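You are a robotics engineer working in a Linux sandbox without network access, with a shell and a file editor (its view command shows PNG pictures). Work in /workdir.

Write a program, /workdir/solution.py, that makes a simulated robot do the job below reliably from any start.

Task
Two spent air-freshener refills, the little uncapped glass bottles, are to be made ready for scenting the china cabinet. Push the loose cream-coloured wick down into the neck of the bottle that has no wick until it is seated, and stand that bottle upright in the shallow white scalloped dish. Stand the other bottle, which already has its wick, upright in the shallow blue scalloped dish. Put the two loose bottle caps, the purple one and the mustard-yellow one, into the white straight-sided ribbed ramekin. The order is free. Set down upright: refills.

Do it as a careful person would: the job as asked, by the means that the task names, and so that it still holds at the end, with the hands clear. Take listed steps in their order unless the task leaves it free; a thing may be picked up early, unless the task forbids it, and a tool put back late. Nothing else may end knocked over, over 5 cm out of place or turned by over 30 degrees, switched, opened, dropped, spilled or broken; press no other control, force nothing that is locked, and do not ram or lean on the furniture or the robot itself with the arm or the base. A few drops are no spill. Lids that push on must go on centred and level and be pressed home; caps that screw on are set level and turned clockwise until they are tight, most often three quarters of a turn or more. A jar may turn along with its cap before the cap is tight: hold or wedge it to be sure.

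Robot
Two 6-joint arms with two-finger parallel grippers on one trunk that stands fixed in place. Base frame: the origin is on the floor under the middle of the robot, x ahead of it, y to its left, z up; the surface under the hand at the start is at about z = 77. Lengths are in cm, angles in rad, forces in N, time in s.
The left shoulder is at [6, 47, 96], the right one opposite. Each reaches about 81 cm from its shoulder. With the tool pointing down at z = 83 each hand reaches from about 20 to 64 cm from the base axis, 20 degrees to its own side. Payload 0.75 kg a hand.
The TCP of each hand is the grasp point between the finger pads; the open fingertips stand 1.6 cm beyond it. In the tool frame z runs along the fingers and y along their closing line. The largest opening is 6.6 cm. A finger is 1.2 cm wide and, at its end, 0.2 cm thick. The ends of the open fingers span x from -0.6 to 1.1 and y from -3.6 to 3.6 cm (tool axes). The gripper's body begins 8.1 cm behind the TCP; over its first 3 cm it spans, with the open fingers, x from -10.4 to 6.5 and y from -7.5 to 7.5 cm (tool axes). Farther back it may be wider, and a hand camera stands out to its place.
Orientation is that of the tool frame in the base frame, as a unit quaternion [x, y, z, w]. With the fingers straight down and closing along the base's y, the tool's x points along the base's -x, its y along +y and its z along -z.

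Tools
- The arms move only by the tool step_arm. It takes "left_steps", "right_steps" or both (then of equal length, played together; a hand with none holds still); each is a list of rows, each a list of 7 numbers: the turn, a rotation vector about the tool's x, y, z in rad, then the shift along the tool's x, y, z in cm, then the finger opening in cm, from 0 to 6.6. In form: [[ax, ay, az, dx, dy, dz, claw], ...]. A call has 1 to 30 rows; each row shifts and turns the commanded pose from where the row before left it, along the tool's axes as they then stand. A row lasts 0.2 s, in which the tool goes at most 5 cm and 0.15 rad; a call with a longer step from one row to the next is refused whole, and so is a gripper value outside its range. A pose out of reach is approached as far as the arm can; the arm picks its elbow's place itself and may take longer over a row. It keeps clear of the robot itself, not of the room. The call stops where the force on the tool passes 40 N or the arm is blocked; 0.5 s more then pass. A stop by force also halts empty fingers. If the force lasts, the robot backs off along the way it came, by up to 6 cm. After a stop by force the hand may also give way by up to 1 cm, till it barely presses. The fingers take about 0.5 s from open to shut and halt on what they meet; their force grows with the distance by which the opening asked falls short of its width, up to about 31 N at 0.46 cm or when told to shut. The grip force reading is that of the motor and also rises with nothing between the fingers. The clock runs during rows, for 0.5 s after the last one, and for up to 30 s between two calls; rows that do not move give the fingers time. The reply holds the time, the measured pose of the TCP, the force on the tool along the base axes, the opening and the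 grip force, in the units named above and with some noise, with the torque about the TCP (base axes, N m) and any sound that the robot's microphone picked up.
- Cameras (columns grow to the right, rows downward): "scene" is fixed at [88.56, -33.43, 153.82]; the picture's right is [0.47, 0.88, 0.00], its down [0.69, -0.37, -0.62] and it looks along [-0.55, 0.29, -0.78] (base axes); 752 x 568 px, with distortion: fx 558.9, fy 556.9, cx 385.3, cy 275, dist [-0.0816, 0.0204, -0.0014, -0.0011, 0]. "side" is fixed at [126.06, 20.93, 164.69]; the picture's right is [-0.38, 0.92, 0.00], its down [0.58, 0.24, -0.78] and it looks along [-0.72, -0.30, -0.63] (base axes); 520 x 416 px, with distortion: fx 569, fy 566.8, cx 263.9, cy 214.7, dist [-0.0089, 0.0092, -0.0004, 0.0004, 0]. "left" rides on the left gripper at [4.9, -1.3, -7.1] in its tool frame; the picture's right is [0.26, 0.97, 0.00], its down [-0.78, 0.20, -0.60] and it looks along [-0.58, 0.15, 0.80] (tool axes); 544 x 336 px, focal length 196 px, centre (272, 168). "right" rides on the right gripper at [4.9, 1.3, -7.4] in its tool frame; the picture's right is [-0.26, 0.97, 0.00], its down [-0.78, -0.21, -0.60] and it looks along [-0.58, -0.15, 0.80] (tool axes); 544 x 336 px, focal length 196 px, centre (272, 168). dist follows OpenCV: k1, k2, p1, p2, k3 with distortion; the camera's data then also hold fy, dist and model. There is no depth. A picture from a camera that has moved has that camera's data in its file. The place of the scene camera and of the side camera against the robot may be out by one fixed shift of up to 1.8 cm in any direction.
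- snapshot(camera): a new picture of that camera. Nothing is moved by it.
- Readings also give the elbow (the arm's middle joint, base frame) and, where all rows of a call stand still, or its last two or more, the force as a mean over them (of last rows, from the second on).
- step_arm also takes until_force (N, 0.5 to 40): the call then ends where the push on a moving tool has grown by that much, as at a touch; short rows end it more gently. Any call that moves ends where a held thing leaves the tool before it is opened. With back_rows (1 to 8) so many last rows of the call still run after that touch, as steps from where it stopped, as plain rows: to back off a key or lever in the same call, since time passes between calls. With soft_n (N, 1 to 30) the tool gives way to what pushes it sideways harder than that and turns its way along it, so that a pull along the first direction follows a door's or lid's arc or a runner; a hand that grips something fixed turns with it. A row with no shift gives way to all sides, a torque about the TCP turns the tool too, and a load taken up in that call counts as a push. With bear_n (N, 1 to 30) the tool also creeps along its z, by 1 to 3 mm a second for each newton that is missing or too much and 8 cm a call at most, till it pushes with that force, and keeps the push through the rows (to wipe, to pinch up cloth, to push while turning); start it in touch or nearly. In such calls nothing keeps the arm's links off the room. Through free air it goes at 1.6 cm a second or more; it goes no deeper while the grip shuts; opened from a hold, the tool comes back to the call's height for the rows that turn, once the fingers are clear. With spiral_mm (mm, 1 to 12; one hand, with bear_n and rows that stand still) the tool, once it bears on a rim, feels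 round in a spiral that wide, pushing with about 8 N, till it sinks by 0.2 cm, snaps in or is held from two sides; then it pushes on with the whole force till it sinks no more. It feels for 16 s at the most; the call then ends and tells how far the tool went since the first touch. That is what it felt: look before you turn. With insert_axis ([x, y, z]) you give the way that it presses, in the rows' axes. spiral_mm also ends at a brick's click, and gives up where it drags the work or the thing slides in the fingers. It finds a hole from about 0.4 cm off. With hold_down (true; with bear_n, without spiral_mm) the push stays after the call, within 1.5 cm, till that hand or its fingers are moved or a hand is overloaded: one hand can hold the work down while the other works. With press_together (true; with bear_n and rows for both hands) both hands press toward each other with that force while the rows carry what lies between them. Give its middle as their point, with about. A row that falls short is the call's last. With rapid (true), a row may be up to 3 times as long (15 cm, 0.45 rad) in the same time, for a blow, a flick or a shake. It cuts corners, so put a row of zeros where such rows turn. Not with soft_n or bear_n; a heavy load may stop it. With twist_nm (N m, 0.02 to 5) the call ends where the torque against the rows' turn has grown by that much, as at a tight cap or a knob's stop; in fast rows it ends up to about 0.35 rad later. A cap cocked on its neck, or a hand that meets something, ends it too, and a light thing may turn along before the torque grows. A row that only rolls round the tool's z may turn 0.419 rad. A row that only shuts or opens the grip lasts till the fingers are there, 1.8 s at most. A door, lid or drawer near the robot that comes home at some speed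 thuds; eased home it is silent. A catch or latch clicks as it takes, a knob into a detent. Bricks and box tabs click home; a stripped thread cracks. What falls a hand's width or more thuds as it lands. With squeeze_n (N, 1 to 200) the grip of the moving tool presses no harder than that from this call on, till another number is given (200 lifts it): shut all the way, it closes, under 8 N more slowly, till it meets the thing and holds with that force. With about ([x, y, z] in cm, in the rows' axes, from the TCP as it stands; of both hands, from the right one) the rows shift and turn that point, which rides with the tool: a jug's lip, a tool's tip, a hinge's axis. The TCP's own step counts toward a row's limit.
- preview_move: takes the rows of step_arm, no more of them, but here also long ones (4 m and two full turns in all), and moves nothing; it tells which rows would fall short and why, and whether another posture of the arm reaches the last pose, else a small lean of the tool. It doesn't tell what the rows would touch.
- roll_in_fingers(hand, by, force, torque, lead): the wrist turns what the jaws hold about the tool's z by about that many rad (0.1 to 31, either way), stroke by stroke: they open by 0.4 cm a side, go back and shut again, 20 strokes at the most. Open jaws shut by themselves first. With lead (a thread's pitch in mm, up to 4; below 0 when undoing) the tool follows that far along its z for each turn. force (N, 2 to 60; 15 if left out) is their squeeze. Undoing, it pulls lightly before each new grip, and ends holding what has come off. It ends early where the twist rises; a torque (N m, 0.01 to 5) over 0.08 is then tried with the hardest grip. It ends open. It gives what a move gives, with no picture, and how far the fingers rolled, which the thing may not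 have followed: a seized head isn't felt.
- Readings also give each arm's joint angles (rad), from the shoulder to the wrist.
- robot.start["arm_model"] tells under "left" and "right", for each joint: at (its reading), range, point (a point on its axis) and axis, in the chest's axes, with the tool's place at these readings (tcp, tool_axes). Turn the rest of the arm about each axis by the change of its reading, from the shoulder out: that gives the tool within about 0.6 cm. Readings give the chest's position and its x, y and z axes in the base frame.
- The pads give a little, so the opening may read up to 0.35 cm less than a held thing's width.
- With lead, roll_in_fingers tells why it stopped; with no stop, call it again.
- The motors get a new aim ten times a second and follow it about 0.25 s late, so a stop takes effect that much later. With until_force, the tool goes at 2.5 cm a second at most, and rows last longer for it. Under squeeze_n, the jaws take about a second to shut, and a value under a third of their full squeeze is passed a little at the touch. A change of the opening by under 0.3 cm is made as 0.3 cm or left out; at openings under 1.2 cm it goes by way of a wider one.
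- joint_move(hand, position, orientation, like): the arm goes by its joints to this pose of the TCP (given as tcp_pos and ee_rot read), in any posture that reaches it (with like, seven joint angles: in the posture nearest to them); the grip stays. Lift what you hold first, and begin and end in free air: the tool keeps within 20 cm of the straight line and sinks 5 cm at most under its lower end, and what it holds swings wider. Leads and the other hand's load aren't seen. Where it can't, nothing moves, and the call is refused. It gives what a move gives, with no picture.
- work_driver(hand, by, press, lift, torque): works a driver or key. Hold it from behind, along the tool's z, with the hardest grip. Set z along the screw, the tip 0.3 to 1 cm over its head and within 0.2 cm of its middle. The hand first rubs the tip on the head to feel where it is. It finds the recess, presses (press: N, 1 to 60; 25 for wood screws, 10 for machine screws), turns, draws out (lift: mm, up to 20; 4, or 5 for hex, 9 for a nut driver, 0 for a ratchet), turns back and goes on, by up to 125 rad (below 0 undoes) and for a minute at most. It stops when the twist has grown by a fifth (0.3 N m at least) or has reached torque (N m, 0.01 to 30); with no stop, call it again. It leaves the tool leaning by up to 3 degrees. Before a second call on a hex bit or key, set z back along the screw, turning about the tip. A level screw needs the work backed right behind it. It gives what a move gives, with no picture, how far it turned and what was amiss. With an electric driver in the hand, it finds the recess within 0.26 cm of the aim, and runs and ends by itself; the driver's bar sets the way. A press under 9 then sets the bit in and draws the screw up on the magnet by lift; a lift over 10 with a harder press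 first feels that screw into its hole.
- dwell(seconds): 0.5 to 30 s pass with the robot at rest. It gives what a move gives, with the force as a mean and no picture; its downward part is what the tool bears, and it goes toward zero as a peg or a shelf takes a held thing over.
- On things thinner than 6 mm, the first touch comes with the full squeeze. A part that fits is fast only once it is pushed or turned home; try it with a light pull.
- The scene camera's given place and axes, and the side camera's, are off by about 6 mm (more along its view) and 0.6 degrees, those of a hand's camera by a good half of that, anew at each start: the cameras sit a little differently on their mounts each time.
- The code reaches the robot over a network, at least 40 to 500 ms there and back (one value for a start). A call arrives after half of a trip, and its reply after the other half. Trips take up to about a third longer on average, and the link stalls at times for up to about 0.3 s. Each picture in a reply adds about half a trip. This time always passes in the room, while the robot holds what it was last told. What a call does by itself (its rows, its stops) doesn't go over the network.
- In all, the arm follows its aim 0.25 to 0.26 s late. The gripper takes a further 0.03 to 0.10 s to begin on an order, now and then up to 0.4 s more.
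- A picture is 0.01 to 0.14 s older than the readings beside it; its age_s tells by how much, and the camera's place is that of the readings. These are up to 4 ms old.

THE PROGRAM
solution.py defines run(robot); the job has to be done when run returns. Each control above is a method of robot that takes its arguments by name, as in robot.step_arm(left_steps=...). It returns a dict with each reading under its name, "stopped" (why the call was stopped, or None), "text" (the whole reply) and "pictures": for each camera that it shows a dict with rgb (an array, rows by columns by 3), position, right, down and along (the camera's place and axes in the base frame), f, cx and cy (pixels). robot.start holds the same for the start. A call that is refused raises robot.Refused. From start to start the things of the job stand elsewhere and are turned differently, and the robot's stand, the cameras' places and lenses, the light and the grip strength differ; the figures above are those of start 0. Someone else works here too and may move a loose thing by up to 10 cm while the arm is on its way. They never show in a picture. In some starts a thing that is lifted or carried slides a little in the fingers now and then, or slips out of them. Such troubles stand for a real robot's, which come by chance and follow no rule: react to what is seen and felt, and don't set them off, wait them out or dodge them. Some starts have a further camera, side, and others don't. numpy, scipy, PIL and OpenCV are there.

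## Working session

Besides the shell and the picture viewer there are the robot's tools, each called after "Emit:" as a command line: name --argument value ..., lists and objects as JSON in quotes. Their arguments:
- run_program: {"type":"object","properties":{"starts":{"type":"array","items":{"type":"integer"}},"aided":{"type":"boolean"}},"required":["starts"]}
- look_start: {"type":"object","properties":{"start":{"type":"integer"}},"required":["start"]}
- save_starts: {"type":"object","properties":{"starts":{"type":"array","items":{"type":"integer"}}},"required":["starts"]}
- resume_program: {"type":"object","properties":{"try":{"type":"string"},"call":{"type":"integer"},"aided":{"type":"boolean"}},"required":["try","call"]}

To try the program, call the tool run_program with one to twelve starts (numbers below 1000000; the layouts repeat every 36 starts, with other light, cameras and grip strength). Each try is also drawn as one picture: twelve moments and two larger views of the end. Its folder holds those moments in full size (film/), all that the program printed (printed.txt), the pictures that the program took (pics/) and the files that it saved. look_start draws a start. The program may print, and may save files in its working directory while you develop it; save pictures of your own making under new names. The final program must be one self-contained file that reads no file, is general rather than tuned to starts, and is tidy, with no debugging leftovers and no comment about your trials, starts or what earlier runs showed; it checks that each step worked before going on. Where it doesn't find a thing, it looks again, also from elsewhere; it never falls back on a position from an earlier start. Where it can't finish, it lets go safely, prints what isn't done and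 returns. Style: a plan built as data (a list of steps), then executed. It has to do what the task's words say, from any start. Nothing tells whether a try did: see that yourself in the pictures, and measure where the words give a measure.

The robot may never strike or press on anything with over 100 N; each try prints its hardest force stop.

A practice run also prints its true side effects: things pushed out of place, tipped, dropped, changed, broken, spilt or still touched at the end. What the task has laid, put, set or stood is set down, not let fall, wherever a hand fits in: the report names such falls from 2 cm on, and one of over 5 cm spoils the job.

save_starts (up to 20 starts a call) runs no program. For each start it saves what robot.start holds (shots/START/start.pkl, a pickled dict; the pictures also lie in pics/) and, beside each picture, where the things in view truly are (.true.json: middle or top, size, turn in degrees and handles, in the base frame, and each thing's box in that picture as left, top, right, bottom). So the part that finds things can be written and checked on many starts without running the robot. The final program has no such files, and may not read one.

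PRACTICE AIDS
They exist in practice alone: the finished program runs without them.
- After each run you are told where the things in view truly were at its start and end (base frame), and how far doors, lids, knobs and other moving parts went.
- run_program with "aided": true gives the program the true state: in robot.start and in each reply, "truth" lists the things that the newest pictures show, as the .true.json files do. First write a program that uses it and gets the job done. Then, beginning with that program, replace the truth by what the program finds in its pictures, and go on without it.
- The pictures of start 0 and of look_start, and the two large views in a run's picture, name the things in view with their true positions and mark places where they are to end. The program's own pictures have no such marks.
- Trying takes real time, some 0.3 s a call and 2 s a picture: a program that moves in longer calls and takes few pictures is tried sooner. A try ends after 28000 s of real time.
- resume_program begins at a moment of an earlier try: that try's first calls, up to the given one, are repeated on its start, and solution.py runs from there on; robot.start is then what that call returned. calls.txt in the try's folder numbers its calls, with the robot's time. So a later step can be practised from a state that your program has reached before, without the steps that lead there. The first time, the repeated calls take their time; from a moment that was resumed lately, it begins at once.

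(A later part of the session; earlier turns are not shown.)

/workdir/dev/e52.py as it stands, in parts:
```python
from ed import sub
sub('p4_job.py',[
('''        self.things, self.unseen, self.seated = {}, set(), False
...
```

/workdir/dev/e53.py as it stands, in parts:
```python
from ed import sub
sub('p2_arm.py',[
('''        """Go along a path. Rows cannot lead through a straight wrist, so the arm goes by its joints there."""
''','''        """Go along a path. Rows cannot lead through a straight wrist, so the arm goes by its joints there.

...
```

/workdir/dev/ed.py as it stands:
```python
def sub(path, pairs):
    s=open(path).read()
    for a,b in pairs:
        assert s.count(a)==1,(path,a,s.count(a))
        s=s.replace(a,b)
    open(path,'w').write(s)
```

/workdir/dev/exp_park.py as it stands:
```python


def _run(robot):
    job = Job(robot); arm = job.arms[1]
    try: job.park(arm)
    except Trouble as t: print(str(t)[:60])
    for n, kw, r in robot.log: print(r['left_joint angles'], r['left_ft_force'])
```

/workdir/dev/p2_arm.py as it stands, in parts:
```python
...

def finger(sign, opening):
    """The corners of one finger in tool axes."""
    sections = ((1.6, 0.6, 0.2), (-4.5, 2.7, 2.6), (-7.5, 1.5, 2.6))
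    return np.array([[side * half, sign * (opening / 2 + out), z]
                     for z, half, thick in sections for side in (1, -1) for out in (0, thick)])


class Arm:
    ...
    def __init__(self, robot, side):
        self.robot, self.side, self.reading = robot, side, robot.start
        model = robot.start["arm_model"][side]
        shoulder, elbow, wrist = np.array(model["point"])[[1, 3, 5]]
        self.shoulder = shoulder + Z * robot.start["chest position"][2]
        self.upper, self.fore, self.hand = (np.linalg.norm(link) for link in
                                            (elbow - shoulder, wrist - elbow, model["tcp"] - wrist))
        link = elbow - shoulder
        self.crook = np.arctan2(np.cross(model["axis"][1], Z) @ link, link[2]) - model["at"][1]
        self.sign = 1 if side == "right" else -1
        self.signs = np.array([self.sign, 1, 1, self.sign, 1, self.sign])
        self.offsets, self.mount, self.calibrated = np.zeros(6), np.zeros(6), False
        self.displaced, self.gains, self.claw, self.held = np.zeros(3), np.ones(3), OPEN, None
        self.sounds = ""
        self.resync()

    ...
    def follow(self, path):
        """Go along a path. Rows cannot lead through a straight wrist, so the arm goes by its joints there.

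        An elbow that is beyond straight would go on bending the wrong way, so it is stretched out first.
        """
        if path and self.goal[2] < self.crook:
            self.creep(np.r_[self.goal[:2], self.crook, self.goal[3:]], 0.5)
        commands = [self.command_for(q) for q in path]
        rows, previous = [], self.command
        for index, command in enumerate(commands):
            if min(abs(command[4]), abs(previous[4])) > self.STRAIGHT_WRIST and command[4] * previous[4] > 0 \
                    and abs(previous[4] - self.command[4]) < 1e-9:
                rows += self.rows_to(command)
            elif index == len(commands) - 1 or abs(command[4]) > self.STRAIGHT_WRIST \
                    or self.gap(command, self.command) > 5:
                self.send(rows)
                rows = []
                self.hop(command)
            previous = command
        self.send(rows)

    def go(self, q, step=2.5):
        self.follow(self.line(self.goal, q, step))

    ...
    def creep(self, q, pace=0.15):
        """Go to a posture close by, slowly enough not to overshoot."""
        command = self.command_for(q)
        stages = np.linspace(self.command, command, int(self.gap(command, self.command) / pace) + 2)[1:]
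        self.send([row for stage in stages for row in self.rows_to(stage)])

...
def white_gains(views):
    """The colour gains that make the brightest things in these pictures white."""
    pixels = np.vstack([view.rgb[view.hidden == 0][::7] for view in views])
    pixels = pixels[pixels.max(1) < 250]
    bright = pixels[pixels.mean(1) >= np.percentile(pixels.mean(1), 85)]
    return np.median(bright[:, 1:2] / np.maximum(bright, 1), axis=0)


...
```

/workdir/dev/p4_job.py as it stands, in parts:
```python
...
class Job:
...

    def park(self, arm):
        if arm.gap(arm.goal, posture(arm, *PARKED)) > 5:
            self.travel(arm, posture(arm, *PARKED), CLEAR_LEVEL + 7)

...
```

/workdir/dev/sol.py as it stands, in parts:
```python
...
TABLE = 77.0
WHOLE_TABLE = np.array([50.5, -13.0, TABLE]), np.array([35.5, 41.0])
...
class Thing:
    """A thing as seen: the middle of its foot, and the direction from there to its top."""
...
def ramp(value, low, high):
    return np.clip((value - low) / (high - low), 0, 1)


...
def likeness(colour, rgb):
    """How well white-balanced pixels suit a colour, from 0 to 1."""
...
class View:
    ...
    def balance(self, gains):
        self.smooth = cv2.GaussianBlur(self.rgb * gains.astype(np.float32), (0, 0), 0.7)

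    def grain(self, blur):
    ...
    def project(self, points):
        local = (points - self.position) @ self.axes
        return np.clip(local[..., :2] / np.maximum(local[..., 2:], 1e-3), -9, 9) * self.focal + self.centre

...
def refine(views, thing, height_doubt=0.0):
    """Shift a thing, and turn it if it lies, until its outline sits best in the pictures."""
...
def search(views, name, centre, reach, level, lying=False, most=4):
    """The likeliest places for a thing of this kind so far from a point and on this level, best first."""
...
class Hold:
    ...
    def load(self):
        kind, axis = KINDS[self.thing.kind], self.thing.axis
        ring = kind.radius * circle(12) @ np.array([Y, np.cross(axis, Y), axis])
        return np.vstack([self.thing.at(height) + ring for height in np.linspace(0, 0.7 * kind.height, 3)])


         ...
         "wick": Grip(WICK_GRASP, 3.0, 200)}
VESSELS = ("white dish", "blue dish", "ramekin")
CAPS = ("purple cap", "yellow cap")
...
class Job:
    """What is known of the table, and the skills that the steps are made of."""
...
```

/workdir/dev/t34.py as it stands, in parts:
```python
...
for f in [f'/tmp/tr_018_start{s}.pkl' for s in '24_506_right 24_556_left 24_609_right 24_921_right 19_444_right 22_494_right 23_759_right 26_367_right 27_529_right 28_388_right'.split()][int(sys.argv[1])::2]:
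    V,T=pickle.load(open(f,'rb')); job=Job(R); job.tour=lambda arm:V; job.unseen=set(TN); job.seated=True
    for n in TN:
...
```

```bash
cd /workdir/dev; cat > e54.py <<'EOF'
from ed import sub
sub('p2_arm.py',[
('''        """Go along a path. Rows cannot lead through a straight wrist, so the arm goes by its joints there.

        An elbow that is beyond straight would go on bending the wrong way, so it is stretched out first.
        """
        if path and self.goal[2] < self.crook:
            self.creep(np.r_[self.goal[:2], self.crook, self.goal[3:]], 0.5)
''','''        """Go along a path. Rows cannot lead through a straight wrist, so the arm goes by its joints there."""
'''),
('''    def go(self, q, step=2.5):
''','''    def unlock_elbow(self):
        """An elbow that is beyond straight bends on the wrong way, unless the wrist is too near its end to allow that."""
        if self.goal[2] < self.crook + 0.01:
            for change, wrist in (((0, 0), self.wrist_end - 0.01), ((-0.17, 0.33), self.wrist_end - 0.05)):
                self.creep(np.r_[self.goal[0], (self.goal[1], self.crook) + np.array(change), self.goal[3], wrist, self.goal[5]], 5)

    def go(self, q, step=2.5):
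'''),
('''        self.sign = 1 if side''','''        self.wrist_end = model["range"][5][1]
        self.sign = 1 if side'''),
])
sub('p4_job.py',[
('''    def park(self, arm):
''','''    def park(self, arm):
        arm.unlock_elbow()
'''),
])
EOF
python e54.py; ./build.sh p1_vision.py p2_arm.py p3_plan.py p4_job.py rec.py exp_park.py
```

```text
1909 ../solution.py
```

Emit:
run_program --starts '[48]' --aided true

```text
start 48: the program ran to its end; ended at 9 s after 3 calls; force stops 0; side effects: none; picture: runs/030_start48/film.png
truly, at the start (base frame, cm): vanilla refill bottle middle [48.8, -29.9, 80.0], turned -157.0 degrees; white scent dish middle [62.5, -21.9, 78.0], turned -20.0 degrees; lavender refill bottle middle [41.0, -19.0, 80.0], turned -180.0 degrees; blue scent dish middle [34.2, 3.2, 78.0], turned 2.0 degrees; lavender refill cap middle [27.1, -9.5, 79.0], turned 11.0 degrees; ramekin middle [47.6, 4.8, 79.3], turned -80.0 degrees; vanilla refill cap middle [64.6, -33.4, 79.0], turned -22.0 degrees; lavender wick middle [41.0, -19.0, 81.5], turned -180.0 degrees; vanilla wick middle [34.0, -25.0, 77.3], turned -180.0 degrees; polishing sponge middle [63.5, 5.0, 78.6]; polish lid middle [65.0, -9.0, 80.3], turned -90.0 degrees; silver polish tub middle [65.0, -9.0, 78.8], turned -90.0 degrees; serving spoon middle [51.0, 32.0, 78.1], turned -92.0 degrees
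truly, at the end (base frame, cm): vanilla refill bottle middle [48.8, -29.9, 80.0], turned -157.0 degrees; white scent dish middle [62.5, -21.9, 78.0], turned -20.0 degrees; lavender refill bottle middle [41.0, -19.0, 80.0], turned -180.0 degrees; blue scent dish middle [34.2, 3.2, 78.0], turned 2.0 degrees; lavender refill cap middle [27.1, -9.5, 79.0], turned 11.0 degrees; ramekin middle [47.6, 4.8, 79.3], turned -80.0 degrees; vanilla refill cap middle [64.6, -33.4, 79.0], turned -22.0 degrees; lavender wick middle [41.0, -19.0, 81.5], turned -180.0 degrees; vanilla wick middle [34.0, -25.0, 77.3], turned -180.0 degrees; serving spoon middle [51.0, 32.0, 78.1], turned -92.0 degrees
[1.126, 0.937, 0.0, 0.22, -0.002, 2.182, 1.122] [1.6, -6.3, -4.2]
[1.126, 0.731, 0.0, 0.524, -0.003, 2.135, 1.122] [12.9, -28.6, 7.8]
[-0.021, -0.466, 0.0, 2.056, 0.026, 1.445, -0.019] [8.4, -1.0, 4.0]
```

```bash
cd /workdir/dev; cat > e55.py <<'EOF'
from ed import sub
sub('p2_arm.py',[
('''            for change, wrist in (((0, 0), self.wrist_end - 0.01), ((-0.17, 0.33), self.wrist_end - 0.05)):
                self.creep(np.r_[self.goal[0], (self.goal[1], self.crook) + np.array(change), self.goal[3], wrist, self.goal[5]], 5)
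''','''            straight = self.goal.copy()
            straight[[2, 4]] = self.crook, self.wrist_end - 0.01
            self.creep(straight, 5)
            self.creep(straight + [0, -0.17, 0.33, 0, -0.04, 0], 5)
'''),
('''    """The colour gains that make the brightest things in these pictures white."""
    pixels = np.vstack([view.rgb[view.hidden == 0][::7] for view in views])
    pixels = pixels[pixels.max(1) < 250]
    bright = pixels[pixels.mean(1) >= np.percentile(pixels.mean(1), 85)]
    return np.median(bright[:, 1:2] / np.maximum(bright, 1), axis=0)
''','''    """The colour gains under which the fingers show their own shade of grey in these pictures."""
    pixels = np.vstack([view.rgb[cv2.erode(view.hidden, np.ones((25, 25), np.uint8)) > 0] for view in views])
    grey = pixels[pixels.mean(1) <= np.percentile(pixels.mean(1), 70)].mean(0, dtype=float) + 7
    return FINGER_TINT * grey[1] / grey
'''),
('''def finger(sign, opening):''','''FINGER_TINT = np.array([1.008, 1.0, 0.99])


def finger(sign, opening):'''),
])
sub('p1_vision.py',[
('''        self.smooth = cv2.GaussianBlur(self.rgb * gains.astype(np.float32), (0, 0), 0.7)
''','''        """Take the colour cast out, except where the picture is burnt out and so has none."""
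        sound = ramp(np.median(self.rgb, axis=-1, keepdims=True), 254, 236)
        self.smooth = cv2.GaussianBlur((self.rgb * (1 + sound * (gains - 1))).astype(np.float32), (0, 0), 0.7)
'''),
])
sub('p4_job.py',[('VESSELS = ("white dish", "blue dish", "ramekin")','VESSELS = ("blue dish", "white dish", "ramekin")')])
sub('t31.py',[("job=Job(R);","g=white_gains(V); [v.balance(g) for v in V]; job=Job(R);")])
sub('t34.py',[("job=Job(R);","g=white_gains(V); [v.balance(g) for v in V]; job=Job(R);")])
EOF
python e55.py; cat p1_vision.py p2_arm.py p3_plan.py p4_job.py > sol.py; grep -v 'best_way\|grip\|truth' ../runs/023_start52/notes.txt | head -12 | cut -c1-150; grep -A9 'survey right' ../runs/023_start52/notes.txt | grep yellow; (python t31.py 0 > /tmp/o0 & python t31.py 1 > /tmp/o1; wait); sort /tmp/o0 /tmp/o1 | sed 's/\[[^]]*\]//' | awk '{bad=0; for(i=2;i<=NF;i++){ if(split($i,a,"/")==2 && (a[1]<0.72 || a[2]>0.7)) bad=1; if($i ~ /{/) bad=1}; if(bad || /start53/) print; n++} END{print n}'
```

```text
49 calibrate  -> None [ 0.   -0.48 -0.66  0.77  1.7   2.32] [ 0.24 -0.02 -0.85]
49 displace [ 0.    0.   -0.44]  -> None 
49 survey right -> None unseen set()
      white dish: white dish[ 58.9  -30.14  77.39] sc 0.92
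      blue dish: blue dish[35.18  1.35 76.87] sc 1.00
      ramekin: ramekin[55.55 -4.58 77.34] sc 0.93
      purple cap: purple cap[ 29.06 -13.91  77.03] sc 0.91
      yellow cap: yellow cap[ 70.03 -22.85  78.66][ 1.   -0.03  0.  ] sc 0.77
      bare bottle: bottle[ 53.01 -17.28  77.34] sc 1.32
      wicked bottle: bottle[ 45.64 -13.85  77.27] sc 1.21 proud
      wick: wick[ 38.86 -23.92  77.72][-0.01  1.    0.  ] sc 1.00
53 notice  -> True purple cap: purple cap[ 29.07 -13.92  77.03] sc 0.92
      yellow cap: yellow cap[ 70.03 -22.85  78.66][ 1.   -0.03  0.  ] sc 0.77
      yellow cap: yellow cap[ 71.12 -22.87  77.52] sc 0.79
145 best_way yellow cap ramekin ->  2.70 right 0.7
      yellow cap: yellow cap[54.86 -5.58 78.04] sc 0.75
019_start21   bldi 0.96/0.9 whdi 0.85/0.2 ra 0.88/0.7 puca 0.84/0.5 yeca 0.85/0.5 babo 1.38/0.1 wibo 1.16/0.1 wi 1.00/0.1 89 18s
019_start32   bldi 1.00/0.3 whdi 0.69/0.4 ra 0.89/0.3 puca 0.91/0.3 yeca 0.92/0.5 babo 1.55/0.3 wibo 1.36/0.1 wi 0.99/0.2 91 20s
022_start40   bldi 0.96/0.8 whdi 0.91/0.3 ra 0.84/0.7 puca 0.90/0.4 yeca 0.96/0.6 babo 1.38/0.0 wibo 1.09/0.1 wi 1.00/0.5 88 19s
022_start45   bldi 0.99/0.8 whdi 0.75/0.6 ra 0.86/0.6 puca 0.86/0.5 yeca 0.93/0.6 babo 1.53/0.3 wibo 1.30/0.1 wi 0.96/0.3 89 19s
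023_start52   bldi 1.00/0.5 whdi 0.92/0.1 ra 0.93/0.1 puca 0.91/0.3 yeca 0.77/1.3 babo 1.32/0.1 wibo 1.21/0.1 wi 1.00/0.1 90 22s
023_start53   bldi 0.61/0.4 whdi 0.75/0.4 ra 0.78/0.2 puca 0.89/0.2 yeca 0.92/0.3 babo 1.33/0.1 wibo 1.16/0.1 wi 0.99/0.3 90 25s
023_start57   bldi 0.98/0.8 whdi 0.90/0.2 ra 0.90/0.5 puca 0.83/0.5 yeca 0.85/0.5 babo 1.37/0.1 wibo 1.04/0.2 wi 0.83/0.2 89 20s
42
```

```bash
cd /workdir/dev; cat > t48.py <<'EOF'
from sol import *
import pickle
np.set_printoptions(suppress=True,precision=2,linewidth=200)
V,T=pickle.load(open('/tmp/tour_023_start52.pkl','rb'))
for ly in (False,True): print([(t.foot,round(t.score,2)) for t in search(V,'yellow cap',*WHOLE_TABLE,TABLE,ly)])
V,T=pickle.load(open('/tmp/tour_023_start53.pkl','rb')); g=white_gains(V); [v.balance(g) for v in V]
tiles=[]
for n,k in (('blue scent dish','blue dish'),('white scent dish','white dish')):
  c=np.array(T[n]['centre'])+[-0.2,-0.4,0]; row=[]; row2=[]
  for v in V:
    u,w=v.project(c+Z).astype(int)
    if 20<u<524 and 10<w<326 and len(row)<8:
        p=cv2.getRectSubPix(v.smooth,(130,130),(int(u),int(w))); row.append(p); row2.append(np.dstack([likeness('white',p)*255,0*p[...,0],likeness('blue',p)*255]))
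        print(k,[round(refine([v],Thing(kk,c-Z,Z)).score,2) for kk in ('blue dish','white dish')],end=' ')
  pad=[np.zeros((130,130,3))]*(8-len(row)); tiles+=[np.hstack(row+pad),np.hstack(row2+pad)]
cv2.imwrite('/workdir/view/c.png',np.clip(np.vstack(tiles),0,255).astype(np.uint8)[...,::-1])
EOF
python t48.py
```

```text
[(array([ 70.91, -22.82,  77.64]), np.float64(0.74)), (array([69.99,  6.59, 76.9 ]), np.float64(0.56)), (array([70.25,  6.65, 76.93]), np.float64(0.56)), (array([66.54, 14.05, 76.98]), np.float64(0.51))]
[(array([ 70.03, -22.85,  78.66]), np.float64(0.77)), (array([65.18,  5.81, 78.46]), np.float64(0.58)), (array([64.97,  6.52, 78.58]), np.float64(0.5)), (array([67.47,  5.67, 79.12]), np.float64(0.42))]
blue dish [0.72, 0.98] blue dish [0.0, 0.6] blue dish [0.74, 1.0] blue dish [0.89, 0.97] blue dish [0.68, 0.98] blue dish [0.48, 0.87] blue dish [0.0, 0.0] blue dish [0.0, 0.0] white dish [0.0, 0.0] white dish [0.0, 0.0] white dish [0.0, 0.77] white dish [0.0, 0.89] white dish [0.0, 0.95] white dish [0.0, 0.69] white dish [0.0, 0.32] white dish [0.0, 0.4] 
```

View /workdir/view/c.png

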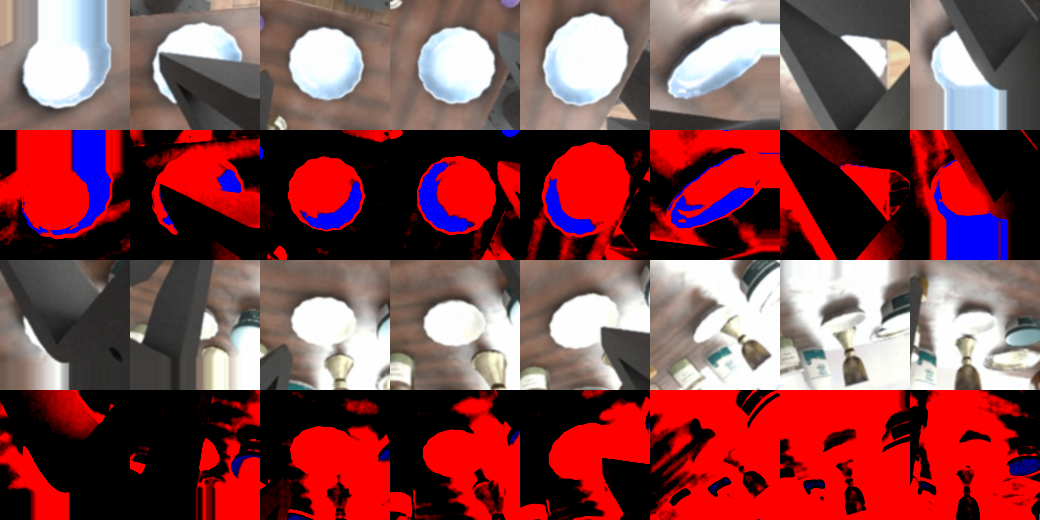

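```bash
cd /workdir/dev; wc -l p*.py; cat p1_vision.py
```

```text
  621 p1_vision.py
  332 p2_arm.py
   91 p3_plan.py
  766 p4_job.py
    8 pics.py
 1818 total
"""Ready two air-freshener refills for the china cabinet and tidy their caps away.

Lengths are in cm and angles in rad, in the robot's base frame unless a name says otherwise.
"""
from copy import copy
from dataclasses import dataclass, field, replace
from itertools import product
from typing import Callable

import cv2
import numpy as np
from scipy.optimize import least_squares
from scipy.spatial.transform import Rotation

X, Y, Z = np.eye(3)
TABLE = 77.0
WHOLE_TABLE = np.array([50.5, -13.0, TABLE]), np.array([35.5, 41.0])
WICK_LENGTH, WICK_PALE, WICK_RADIUS, WICK_PROUD = 8.0, 6.8, 0.35, 2.4
COLLAR_RADIUS, HOLE_RADIUS, PLUG_RADIUS, PLUG_HEIGHT = 1.1, 0.4, 0.72, 5.5
OPEN = 6.6
WICK_GRASP, WICK_TILT = 4.0, np.radians(60)


class Trouble(Exception):
    """A step did not go as intended."""


def unit(v):
    return v / np.maximum(np.linalg.norm(v, axis=-1, keepdims=True), 1e-9)


def dot(a, b):
    return np.sum(a * b, axis=-1, keepdims=True)


def flat(v):
    return v * [1, 1, 0]


def span(v):
    return np.linalg.norm(flat(v), axis=-1)


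def heading(angle):
    return np.stack([np.cos(angle), np.sin(angle), np.zeros_like(angle)], -1)


def circle(count):
    return heading(np.arange(count) * 2 * np.pi / count)


def bearing(v):
    return float(np.arctan2(v[1], v[0]))


def turn(axis, angle):
    return cv2.Rodrigues(np.asarray(axis, float) * angle)[0]


def turn_vector(matrix):
    return Rotation.from_matrix(matrix).as_rotvec()


def ticks(first, last, count):
    return np.linspace(first, last, count)[:, None]


def grid(centre, reach, step):
    """Points on the table that are within this reach of a centre along x and along y."""
    low, high = centre[:2] - reach, centre[:2] + reach
    x, y = np.meshgrid(np.arange(low[0], high[0], step), np.arange(low[1], high[1], step))
    return np.stack([x.ravel(), y.ravel(), np.full(x.size, TABLE)], 1)


def disc(radius, step):
    """Level offsets that fill a circle."""
    offsets = flat(grid(0 * Z, radius, step))
    return offsets[span(offsets) < radius]


# ---------------------------------------------------------------- the things

COLLAR_SPOTS = disc(0.95, 0.04)

# What shows of a bottle: its walls seen edge-on (height, radius, slope), and its rims (height, radius, points).
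GLASS_WALLS = [(0.6, 2.05, 0), (1.3, 2.05, 0), (2.0, 2.05, 0), (2.7, 2.05, 0), (3.4, 2.0, -0.15), (4.0, 1.78, -0.55),
               (4.5, 1.38, -1.0), (5.5, 1.05, 0), (5.4, PLUG_RADIUS, 0), (5.75, PLUG_RADIUS, 0)]
GLASS_RIMS = [(0.1, 1.9, 10), (6.05, COLLAR_RADIUS, 14)]
WICK_WALLS = [(height, WICK_RADIUS, 0) for height in (3.2, 4.0, 4.7, 6.6, 7.0, 7.4, 7.8, 8.2)]
WICK_RIMS = [(6.1 + WICK_PROUD, WICK_RADIUS, 6)]
FALLEN_SLOPES = (-0.31, 0.0, 0.18)


@dataclass(frozen=True)
class Kind:
    """A round thing: its size, how it looks, and its body as rings (inner and outer radius, bottom, top)."""
    radius: float
    height: float
    colour: str
    outline: str
    rings: tuple
    floor: float = 0.0

    def sink(self, axis):
        """How far the lowest point is below the middle of the foot, for each direction of the axis."""
        return np.max([outer * span(axis) - end * axis[..., 2] for _, outer, *ends in self.rings for end in ends], axis=0)


DISH = ((0, 5.4, 0, 0.4), (3.9, 5.4, 0, 2.1))
KINDS = {
    "white dish": Kind(5.5, 2.0, "white", "rim", DISH, floor=0.4),
    "blue dish": Kind(5.5, 2.0, "blue", "rim", DISH, floor=0.4),
    "ramekin": Kind(4.6, 4.65, "grey", "rim", ((0, 4.5, 0, 0.8), (3.9, 4.5, 0, 4.6)), floor=0.8),
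    "purple cap": Kind(1.25, 4.0, "purple", "can", ((0, 1.25, 0, 4.0),)),
    "yellow cap": Kind(1.25, 4.0, "yellow", "can", ((0, 1.25, 0, 4.0),)),
    "bottle": Kind(2.05, 6.1, "white", "collar", ((0, 2.05, 0, 3.1), (0, 1.7, 0, 4.2), (0, COLLAR_RADIUS, 0, 6.1))),
    "wick": Kind(WICK_RADIUS, WICK_LENGTH, "cream", "rod", ((0, WICK_RADIUS, 0, WICK_LENGTH),)),
}


@dataclass
class Thing:
    """A thing as seen: the middle of its foot, and the direction from there to its top."""
    kind: str
    foot: np.ndarray
    axis: np.ndarray
    score: float = 0.0
    proud: float = 0.0

    @property
    def upright(self):
        return self.axis[2] > 0.9

    @property
    def level(self):
        """The height of what it rests on."""
        return self.foot[2] - KINDS[self.kind].sink(self.axis)

    def set_on(self, level):
        return replace(self, foot=self.foot + Z * (level - self.level))

    def at(self, height):
        return self.foot + self.axis * height

    @property
    def top(self):
        return self.at(KINDS[self.kind].height)

    @property
    def middle(self):
        return self.at(KINDS[self.kind].height / 2)

    @property
    def rings(self):
        kind = KINDS[self.kind]
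        return kind.rings + (((0, COLLAR_RADIUS, 0, kind.height + self.proud),) if self.proud else ())

    def distance(self, points):
        """How far the nearest of these points is from the thing's body."""
        along = (points - self.foot) @ self.axis
        out = np.linalg.norm(points - self.foot - along[..., None] * self.axis, axis=-1)
        nearest = np.inf
        for inner, outer, bottom, top in self.rings:
            sideways = np.maximum(out - outer, inner - out if inner else -np.inf)
            lengthwise = np.maximum(along - top, bottom - along)
            gap = np.hypot(np.maximum(sideways, 0), np.maximum(lengthwise, 0))
            nearest = min(nearest, (gap + np.minimum(np.maximum(sideways, lengthwise), 0)).min())
        return nearest


# ---------------------------------------------------------------- pictures

def ramp(value, low, high):
    return np.clip((value - low) / (high - low), 0, 1)


def chroma(rgb):
    """Brightness, red against green, and a violet-to-yellow measure on which the wood reads zero."""
    red, green, blue = np.moveaxis(np.log(rgb + 4), -1, 0)
    return rgb[..., 1:].mean(-1), red - green, blue - green + 0.55 * (red - green)


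def likeness(colour, rgb):
    """How well white-balanced pixels suit a colour, from 0 to 1."""
    light, warm, violet = chroma(rgb)
    cool = violet - 1.55 * warm
    if colour == "purple":
        return ramp(violet, 0.14, 0.26) * ramp(warm, -0.08, 0.0)
    if colour == "yellow":
        return ramp(-violet, 0.1, 0.24) * ramp(warm, 0.08, 0.16)
    if colour == "blue":
        return ramp(cool, 0.08, 0.16) * ramp(light, 70, 110) * ramp(cool + warm, 0.0, 0.04)
    if colour == "cream":
        return ramp(light, 60, 90) * ramp(warm, 0.24, 0.16) * np.maximum(ramp(cool, -0.02, -0.08), ramp(light, 200, 230))
    if colour == "wood":
        return ramp(warm, 0.0, 0.06) * ramp(violet, -0.2, -0.12) * ramp(violet, 0.26, 0.14)
    neutral = ramp(cool, 0.15, 0.08) * ramp(warm, 0.15, 0.09) * ramp(violet, -0.17, -0.11)
    return neutral * (ramp(light, 70, 100) if colour == "white" else ramp(light, 35, 60))


def contrast(colour, inside, outside):
    """How clearly a thing of this colour ends between two pixels; about 1 at a plain edge."""
    light_in, warm_in, violet_in = chroma(inside)
    light_out, warm_out, violet_out = chroma(outside)
    if colour == "purple":
        return (violet_in - violet_out) / 0.25
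    if colour == "yellow":
        return (violet_out - violet_in) / 0.2
    lighter = (light_in - light_out) / (light_in + light_out + 20) / 0.22
    if colour == "grey":
        return lighter + (np.hypot(warm_out, violet_out) - np.hypot(warm_in, violet_in)) / 0.3
    return lighter + (warm_out - warm_in) / 0.5 if colour == "blue" else lighter


class View:
    """A picture together with the place it was taken from."""

    def __init__(self, picture):
        self.rgb = np.asarray(picture["rgb"], np.float32)
        self.smooth, self.grains = self.rgb, {}
        self.hidden = np.zeros(self.rgb.shape[:2], np.uint8)
        self.position = np.array(picture["position"], float)
        self.axes = Rotation.from_matrix(
            np.array([picture[name] for name in ("right", "down", "along")], float).T).as_matrix()
        self.focal = float(picture["f"])
        self.centre = np.array([picture["cx"], picture["cy"]], float) - 0.5

    def balance(self, gains):
        """Take the colour cast out, except where the picture is burnt out and so has none."""
        sound = ramp(np.median(self.rgb, axis=-1, keepdims=True), 254, 236)
        self.smooth = cv2.GaussianBlur((self.rgb * (1 + sound * (gains - 1))).astype(np.float32), (0, 0), 0.7)

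    def grain(self, blur):
        """The direction of the edges all over the picture, as a doubled angle, faded where they are faint."""
        if blur not in self.grains:
            image = np.log(cv2.GaussianBlur(self.rgb, (0, 0), 0.8) + 15)
            doubled = (((cv2.Sobel(image, -1, 1, 0) + 1j * cv2.Sobel(image, -1, 0, 1)) / 8) ** 2).mean(-1)
            doubled = doubled / (np.sqrt(abs(doubled)) + 0.02) ** 2
            self.grains[blur] = cv2.GaussianBlur(np.dstack([doubled.real, doubled.imag]).astype(np.float32), (0, 0), blur)
        return self.grains[blur]

    def project(self, points):
        local = (points - self.position) @ self.axes
        return np.clip(local[..., :2] / np.maximum(local[..., 2:], 1e-3), -9, 9) * self.focal + self.centre

    def pixel_size(self, points):
        return np.linalg.norm(points - self.position, axis=-1, keepdims=True) / self.focal

    def sample(self, points, image=None):
        """The colours at these points, or another image's values, and which of the points the picture shows."""
        image, (rows, columns) = self.smooth if image is None else image, self.hidden.shape
        u, v = np.moveaxis(self.project(points), -1, 0)
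        seen = (u > 0) & (v > 0) & (u < columns - 1) & (v < rows - 1)
        u, v = np.where(seen, u, 0), np.where(seen, v, 0)
        i, j = v.astype(int), u.astype(int)
        a, b = (v - i)[..., None].astype(np.float32), (u - j)[..., None].astype(np.float32)
        rgb = ((image[i, j] * (1 - b) + image[i, j + 1] * b) * (1 - a)
               + (image[i + 1, j] * (1 - b) + image[i + 1, j + 1] * b) * a)
        return rgb, seen & (self.hidden[i, j] == 0)

    def hide(self, points, margin=3):
        """Mark the convex body with these corners as blocking the view."""
        points = points[(points - self.position) @ self.axes[:, 2] > 0.3]
        if len(points) > 2:
            hull = cv2.convexHull(self.project(points).astype(np.int32))
            cv2.fillConvexPoly(self.hidden, hull, 1)
            cv2.polylines(self.hidden, [hull], True, 1, 2 * margin)

    def through(self, edge):
        """The same view, with all hidden that does not show through the opening with this edge."""
        view = copy(self)
        view.hidden = np.zeros_like(self.hidden)
        view.hide(edge, margin=1)
        view.hidden = (1 - view.hidden) | self.hidden
        return view


# ---------------------------------------------------------------- finding things in pictures

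def seen_mean(values, seen):
    return (values * seen).sum(-1) / np.maximum(seen.sum(-1), 1)


def over_views(views, measure):
    """The mean of a measure over the pictures, each weighed by how much of the thing it shows."""
    total = weight = 0.0
    for view in views:
        value, seen = measure(view)
        shown = ramp(seen.mean(-1), 0.15, 0.45)
        total, weight = total + shown * value, weight + shown
    return total / np.maximum(weight, 1 if len(views) < 4 else 2)


def colour_share(views, colour, points):
    def measure(view):
        rgb, seen = view.sample(points)
        return seen_mean(likeness(colour, rgb), seen), seen
    return over_views(views, measure)


def stands_out(views, colour, spots, around):
    """How clearly these spots differ from what is around them."""
    def measure(view):
        rgb, seen = view.sample(spots[:, None] + np.vstack([0 * Z, around]))
        return np.tanh(contrast(colour, rgb[:, :1], rgb[:, 1:])).mean(1), seen & seen.all(1, keepdims=True)
    return over_views(views, measure)


def sketch(view, kind, foot, axis):
    """For each pose: points on the outline, the way out of the thing there, and points on its body."""
    foot, axis = foot[:, None], axis[:, None]
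    top = foot + axis * kind.height
    sight = view.position - foot - axis * dot(view.position - foot, axis) + 1e-6 * X
    near = unit(sight)
    side = np.cross(axis, near)

    def spokes(angles):
        return near * np.cos(angles) + side * np.sin(angles)

    def rim(centre, radius, out, sign=1):
        return centre + radius * out, np.cross(axis, out), sign * out

    if kind.outline in ("rim", "collar"):
        radius = kind.radius if kind.outline == "rim" else COLLAR_RADIUS
        out = spokes(ticks(0, 2 * np.pi, 25)[1:])
        parts, body = [rim(top, radius, out)], top + 0.7 * radius * out[:, ::2]
        if kind.outline == "collar":
            parts.append(rim(top, HOLE_RADIUS, out[:, ::2], -1))
    else:
        can = kind.outline == "can"
        graze = np.arccos(np.minimum(kind.radius / dot(sight, near), 1))
        spine = foot + axis * kind.height * (ticks(0.1, 0.9, 5) if can else ticks(0.04, 0.66, 9))
        parts = [np.broadcast_arrays(spine + kind.radius * out, axis, out) for out in (spokes(graze), spokes(-graze))]
        body = np.concatenate([spine + share * kind.radius * side for share in ((-0.6, 0, 0.6) if can else (0,))], 1)
        if can:
            for centre, face in ((foot, -axis), (top, axis)):
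                middle = np.pi * (dot(view.position - centre, face) > 0)
                parts.append(rim(centre, kind.radius, spokes(middle + abs(middle - graze) * ticks(-0.9, 0.9, 9))))
        else:
            parts.append(np.broadcast_arrays(foot + kind.radius * side * ticks(-0.5, 0.5, 6), side, -axis))
    points, along, away = (np.concatenate(part, 1) for part in zip(*parts))
    outward = unit(np.cross(along, points - view.position))
    return points, outward * np.sign(dot(outward, away)), body


def support(views, name, foot, axis, slack=0.0, firm=1.0):
    """How well the pictures bear out a thing in each of these poses, from 0 to 1."""
    kind = KINDS[name]
    thinnest = HOLE_RADIUS if kind.outline == "collar" else kind.radius

    def measure(view):
        points, outward, body = sketch(view, kind, foot, axis)
        reach = np.maximum(1.2 * view.pixel_size(points), max(slack, 0.05 * thinnest))
        inside, seen_in = view.sample(points - outward * np.minimum(reach, 0.7 * thinnest))
        outside, seen_out = view.sample(points + outward * reach)
        edges = seen_mean(np.tanh(firm * contrast(kind.colour, inside, outside)), seen_in & seen_out)
        rgb, seen = view.sample(body)
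        return np.maximum(edges, 0) * np.sqrt(ramp(seen_mean(likeness(kind.colour, rgb), seen), 0.1, 0.6)), seen_in & seen_out
    return over_views(views, measure)


def refine(views, thing, height_doubt=0.0):
    """Shift a thing, and turn it if it lies, until its outline sits best in the pictures."""
    if thing.kind == "bottle" and not thing.upright:
        starts = np.array([(*thing.at(PLUG_HEIGHT)[:2], bearing(thing.axis), slope) for slope in FALLEN_SLOPES])
        return replace(best_first(fallen_bottles(views, start[None], thing.level, 1)[0] for start in starts)[0], proud=thing.proud)
    anchor = 0.0 if thing.upright else 0.35 * KINDS[thing.kind].height
    centre, yaw, rise = thing.at(anchor), bearing(thing.axis), 0.0
    ray = unit((thing.top if thing.upright else centre) - views[-1].position)
    ways = (0.0, -1.0, 1.0)
    moves = np.array(list(product(ways, ways, ways if height_doubt else (0,), (0,) if thing.upright else ways)))
    for step in np.repeat([0.3, 0.15, 0.08, 0.04, 0.02, 0.01], 3):
        shift = step * (flat(moves[:, :3]) + 2 * moves[:, 2:3] * ray)
        yaws = yaw + step * moves[:, 3] / max(anchor, 1)
        axes = np.tile(thing.axis, (len(moves), 1)) if thing.upright else heading(yaws)
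        scores = support(views, thing.kind, centre + shift - anchor * axes, axes, step, firm=0.4)
        if height_doubt:
            scores = scores - 0.004 * ((rise + shift[:, 2]) / height_doubt) ** 2
        best = scores.argmax()
        centre, yaw, rise, axis = centre + shift[best], yaws[best], rise + shift[best, 2], axes[best]
    foot = centre - anchor * axis
    return replace(thing, foot=foot, axis=axis, score=float(support(views, thing.kind, foot[None], axis[None], firm=1.5)[0]))


def in_batches(function, *arrays):
    return np.concatenate([np.zeros(0)] + [function(*(array[i:i + 5000] for array in arrays))
                                           for i in range(0, len(arrays[0]), 5000)])


def search(views, name, centre, reach, level, lying=False, most=4):
    """The likeliest places for a thing of this kind so far from a point and on this level, best first."""
    if name == "bottle" and lying:
        return search_fallen(views, centre, reach + 3, level, most)
    kind = KINDS[name]
    step = 0.6 if kind.radius > 5 else 0.3

    def coloured(points):
        return in_batches(lambda part: colour_share(views, kind.colour, part), points)

    spots = grid(centre, reach, step) + Z * (level - TABLE + (kind.radius if lying else 0))
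    probes = (Z[None] * 0 if lying else Z[None] * kind.height / 2 if kind.outline == "can"
              else Z * kind.height + circle(3) * (0.65 * kind.radius if kind.outline == "rim" else 0.75))
    spots = spots[coloured(spots[:, None] + probes) > 0.3]
    if lying:
        axes, anchor = (circle(36), 0.35) if kind.outline == "rod" else (circle(24)[:12], 0.5)
        around = circle(6) * (kind.radius + 0.6)
        spots = spots[in_batches(lambda part: stands_out(views, kind.colour, part, around), spots) > 0.3]
        spots, axes = np.repeat(spots, len(axes), 0), np.tile(axes, (len(spots), 1))
        feet = spots - axes * kind.height * anchor
        keep = coloured(feet[:, None] + axes[:, None] * kind.height * ticks(0.1, 0.6, 2)) > 0.45
        feet, axes = feet[keep], axes[keep]
    else:
        feet, axes = spots, np.tile(Z, (len(spots), 1))
    scores = in_batches(lambda foot, axis: support(views, name, foot, axis, step), feet, axes)
    middles, found = feet + axes * kind.height / 2, []
    while len(found) < most and len(scores) and scores.max() > 0.25:
        best = scores.argmax()
        guesses = [Thing(name, feet[best], axes[best])]
        if kind.outline == "rod":
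            guesses.append(Thing(name, guesses[0].at(WICK_PALE), -axes[best]))
        found.append(best_first(refine(views, guess, 0.4 * (len(views) > 3)) for guess in guesses)[0])
        scores[span(middles - middles[best]) < max(kind.radius * 1.5, kind.height / 2 if lying else 0)] = 0
    if name == "bottle":
        weight = 2 if len(views) > 3 else 1
        found = [replace(thing, score=thing.score + weight * (glass_support(views, thing.foot[None], Z[None], False)[0] - 0.14))
                 for thing in found]
    return best_first(replace(thing, score=thing.score - 0.6 * ramp(abs(thing.level - level), 0.5, 1.5)) for thing in found)


def best_first(things):
    return sorted(things, key=lambda thing: -thing.score)


def glass_lines(view, foot, axis, wicked):
    """For each pose of a bottle: points on the lines that show of it, and the way the lines run there."""
    foot, axis = foot[:, None], axis[:, None]
    lengthwise = dot(view.position - foot, axis)
    sight = view.position - foot - axis * lengthwise + 1e-6 * X
    near = unit(sight)
    side, parts = np.cross(axis, near), []
    height, radius, slope = np.transpose(GLASS_WALLS + WICK_WALLS * wicked)[..., None]
    graze = np.arccos(np.clip((radius + slope * (lengthwise - height)) / dot(sight, near), -1, 1))
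    for angle in (graze, -graze):
        out = near * np.cos(angle) + side * np.sin(angle)
        parts.append((foot + axis * height + radius * out, axis + slope * out))
    for height, radius, count in GLASS_RIMS + WICK_RIMS * wicked:
        angle = (ticks(0, count - 1, count) + 0.5) * 2 * np.pi / count
        out = near * np.cos(angle) + side * np.sin(angle)
        parts.append((foot + axis * height + radius * out, np.cross(axis, out)))
    return (np.concatenate(part, 1) for part in zip(*parts))


def glass_support(views, foot, axis, wicked, slack=0.0):
    """How well the edges in the pictures run along the lines of a bottle, for each of these poses."""
    def measure(view):
        points, along = glass_lines(view, foot, axis, wicked)
        blur = max(0.6, round(slack / view.pixel_size(points.mean((0, 1)))[0]) / 2)
        grain, seen = view.sample(points, view.grain(blur))
        u, v = np.moveaxis(unit(view.project(points + 0.01 * along) - view.project(points)), -1, 0)
        return np.where(seen, (v * v - u * u) * grain[..., 0] - 2 * u * v * grain[..., 1], 0.1).mean(-1), seen
    return over_views(views, measure)


def climb(score, start, scales):
    """The best score near a start, and where it is reached. The score is told the size of the steps."""
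    moves = np.array(list(product((0, -1, 1), repeat=len(start)))) * scales
    for step in np.repeat((0.2, 0.1, 0.05), 4):
        scores = score(start + step * moves, step)
        start = start + step * moves[scores.argmax()]
    return float(scores.max()), start


def summits(score, starts, scales, apart, count):
    """Climb from the best of many starts that are so far apart along each of their numbers."""
    scores, found = in_batches(lambda part: score(part, 0.25), starts), []
    for _ in range(min(count, len(starts))):
        best = starts[scores.argmax()]
        found.append(climb(score, best, scales))
        scores[np.linalg.norm((starts - best) / apart, axis=1) < 1] = -np.inf
    return sorted(found, key=lambda summit: -summit[0])


def fallen_poses(x, level):
    """Bottles that lie on this level, each given by the x and y of its plug, its bearing and its slope."""
    axis = heading(x[:, 2]) * np.cos(x[:, 3:]) + Z * np.sin(x[:, 3:])
    return np.c_[x[:, :2] - PLUG_HEIGHT * axis[:, :2], level + KINDS["bottle"].sink(axis)], axis


def fallen_bottles(views, starts, level, most):
    """The lying bottles that fit the pictures best, sought from these poses. Their pale plugs show the most clearly."""
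    def score(x, slack):
        def plug(view):
            spine = foot[:, None] + axis[:, None] * (PLUG_HEIGHT + np.tile(ticks(-0.3, 0.3, 3), (2, 1)))
            out = unit(np.cross(axis[:, None], spine - view.position)) * np.sign(ticks(-1, 1, 6))
            reach = np.maximum(1.2 * view.pixel_size(spine), slack)
            inside, seen_in = view.sample(spine + out * np.maximum(PLUG_RADIUS - reach, 0.2))
            outside, seen_out = view.sample(spine + out * (PLUG_RADIUS + reach))
            return seen_mean(np.tanh(contrast("cream", inside, outside)), seen_in & seen_out), seen_in & seen_out

        foot, axis = fallen_poses(x, level)
        return 0.8 * glass_support(views, foot, axis, False, slack) + 0.4 * glass_support(views, foot, axis, True, slack) \
            + 0.3 * abs(over_views(views, plug)) - 0.2 * abs(x[:, 3:] - FALLEN_SLOPES).min(1)

    return [Thing("bottle", *(part[0] for part in fallen_poses(x[None], level)), score)
            for score, x in summits(score, starts, np.array([1, 1, 0.4, 0.3]), np.array([2, 2, 9, 9]), most)]


def search_fallen(views, centre, reach, level, most):
    """The likeliest lying bottles with their plugs so far from a point, best first."""
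    starts = np.array([(*spot[:2], 0, slope) for spot in grid(centre, reach, 0.5) for slope in FALLEN_SLOPES])
    foot, axis = fallen_poses(starts, level)
    pale = in_batches(lambda plug: abs(stands_out(views, "cream", plug, 1.7 * circle(6))) * colour_share(views, "cream", plug[:, None]),
                      foot + PLUG_HEIGHT * axis)
    starts = starts[np.argsort(-pale)[:400], None] + np.arange(24)[:, None] * [0, 0, np.pi / 12, 0]
    return fallen_bottles(views, starts.reshape(-1, 4), level, most)


def slid_bottle(view, bottle):
    """The held bottle, in tool axes, if the picture clearly shows it slid or turned between the fingers; else None."""
    tcp, axes = view.hand

    def poses(x):
        lean = np.arctan2(-bottle.axis[0], -bottle.axis[2]) + x[:, 3]
        axis = -np.stack([np.sin(lean), x[:, 4], np.cos(lean)], 1)
        return bottle.at(4.5) + x[:, :3] - 4.5 * axis, axis

    def score(x, slack):
        foot, axis = poses(x)
        fit = glass_support([view], tcp + foot @ axes.T, axis @ axes.T, bool(bottle.proud), slack)
        return fit - 3 * x[:, 4] ** 2 - 0.05 * x[:, 1] ** 2

    scales = np.array([1, 1, 1, 0.4, 0.1])
    starts = product(np.arange(-2.4, 2.5, 0.3), (-0.25, 0, 0.25), np.arange(-1.5, 3.1, 0.3), np.arange(-0.75, 0.8, 0.15), (0,))
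    best, x = summits(score, np.array(list(starts)), scales, 0.8 * scales, 4)[0]
    if best < climb(score, np.zeros(5), scales)[0] + 0.09:
        return None
    foot, axis = poses(x[None] * [1, 0, 1, 1, 0])
    return replace(bottle, foot=foot[0], axis=axis[0])


def wick_shadow(views, bottle):
    """How much darker the far side of the collar looks than its flanks: a wick in the neck hides it."""
    def measure(view):
        sight = unit(bottle.top - view.position)
        far = unit(flat(sight))
        side, radii = np.cross(Z, far), np.linspace(0.62, 0.85, 3)[:, None]
        rgb, seen = view.sample(bottle.top + np.vstack([radii * far, radii * side, -radii * side]))
        light = chroma(rgb)[0]
        return 1 - light[:3].mean() / max(light[3:].mean(), 1), seen & seen.all() & (0.4 < -sight[2] < 0.95)
    return float(over_views(views, measure))


def cap_in_ramekin(views, name, ramekin):
    """The cap as seen through the ramekin's mouth, or None."""
    mouth = ramekin.top + disc(3.6, 0.3)
    if colour_share(views, KINDS[name].colour, mouth) < 0.04:
        return None
    views = [view.through(ramekin.top + 4.1 * circle(16)) for view in views]
    floor = ramekin.at(KINDS["ramekin"].floor)
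    for lying in (False, True):
        for cap in search(views, name, floor, 3, floor[2], lying, most=1):
            if span(cap.middle - floor) < 3.3 and cap.score > 0.35:
                return cap
    shares = colour_share(views, KINDS[name].colour, mouth[:, None])
    return Thing(name, flat(np.average(mouth, axis=0, weights=shares ** 3)) + Z * floor[2], Z)


def wick_slide(views, wick):
    """How far the held wick, given in tool axes, has slid toward its top, if these pictures plainly show it."""
    tcp, axes = views[0].hand
    sight = wick.foot - axes.T @ (views[0].position - tcp)
    side, gap = unit(np.cross(wick.axis, sight)), 1.5 * np.linalg.norm(sight) / views[0].focal

    def differs(inside, outside):
        total = 0.0
        for view in views:
            first, second = (chroma(view.sample(view.hand[0] + points @ view.hand[1].T)[0]) for points in (inside, outside))
            total += np.tanh(np.hypot((first[0] - second[0]) / (first[0] + second[0] + 20), first[2] - second[2]) / 0.25)
        return total / len(views)

    def flanks(spine):
        return [differs(spine + out * (WICK_RADIUS - gap), spine + out * (WICK_RADIUS + gap)) for out in (side, -side)]

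    slides, offsets, stretch = np.arange(-2.6, 2.6, 0.02), np.arange(-0.3, 0.31, 0.01), ticks(0.4, 3.0, 14)
    spines = wick.foot + wick.axis * stretch + side * offsets[:, None, None] * (1 - stretch / WICK_GRASP)
    foot = wick.foot + side * offsets[np.sum(flanks(spines), axis=(0, 2)).argmax()] - wick.axis * 0.15
    tips = (foot + wick.axis * slides[:, None])[:, None]
    within, beyond = (np.minimum(*flanks(tips + way * ticks(0.2, 0.7, 5))).mean(1) for way in (wick.axis, -wick.axis))
    across = tips + side * ticks(-0.15, 0.15, 3)
    ends = differs(across + wick.axis * gap, across - wick.axis * gap).mean(1)
    slide = slides[(ends + within - beyond - 0.15 * np.minimum(abs(slides), 1)).argmax()]
    return slide if abs(slide) > 0.4 else 0.0


def collar_face(view, bottle):
    """The colours at the collar's spots, laid out with their x toward the camera, and which of them are seen."""
    return view.sample(bottle.top + COLLAR_SPOTS @ turn(Z, bearing(view.position - bottle.top)).T)


def tip_on_collar(view, bottle, bare):
    """Where the tip of the upright wick meets the collar, from the middle of the hole.

    The collar's face is matched with the bare one, overlaid with the wick and its faint mirror image.
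    """
    rgb = collar_face(view, bottle)[0]
    eye = X * span(view.position - bottle.top)
    rays = unit(COLLAR_SPOTS - eye)

    def misfit(tip):
        beyond, aside = dot(COLLAR_SPOTS - tip, rays), np.cross(rays, tip - eye)[:, 2:]
        stripe = ramp(abs(aside), WICK_RADIUS + 0.06, WICK_RADIUS - 0.1)
        wick = stripe * ramp(beyond + np.sqrt(np.maximum((WICK_RADIUS - 0.02) ** 2 - aside ** 2, 0)), -0.15, 0.15)
        parts = [(1 - wick) * bare, (stripe - wick) * bare, wick * aside * np.ones(3)] + [wick * tint for tint in np.eye(3)]
        parts = np.reshape(parts, (len(parts), -1)).T
        shares = np.linalg.lstsq(parts.T @ parts + np.diag([0, 0.3 * np.sum(parts[:, 1] ** 2), 0, 0, 0, 0]), parts.T @ rgb.ravel(), rcond=None)[0]
        return np.sum((parts @ shares - rgb.ravel()) ** 2)

    tip = min(disc(1.25, 0.1), key=misfit)
    tip = min(tip + disc(0.12, 0.015), key=misfit)
    behind = -1.35 * X
    return turn(Z, bearing(view.position - bottle.top)) @ (tip if misfit(tip) < 0.7 * misfit(behind) else behind)
```

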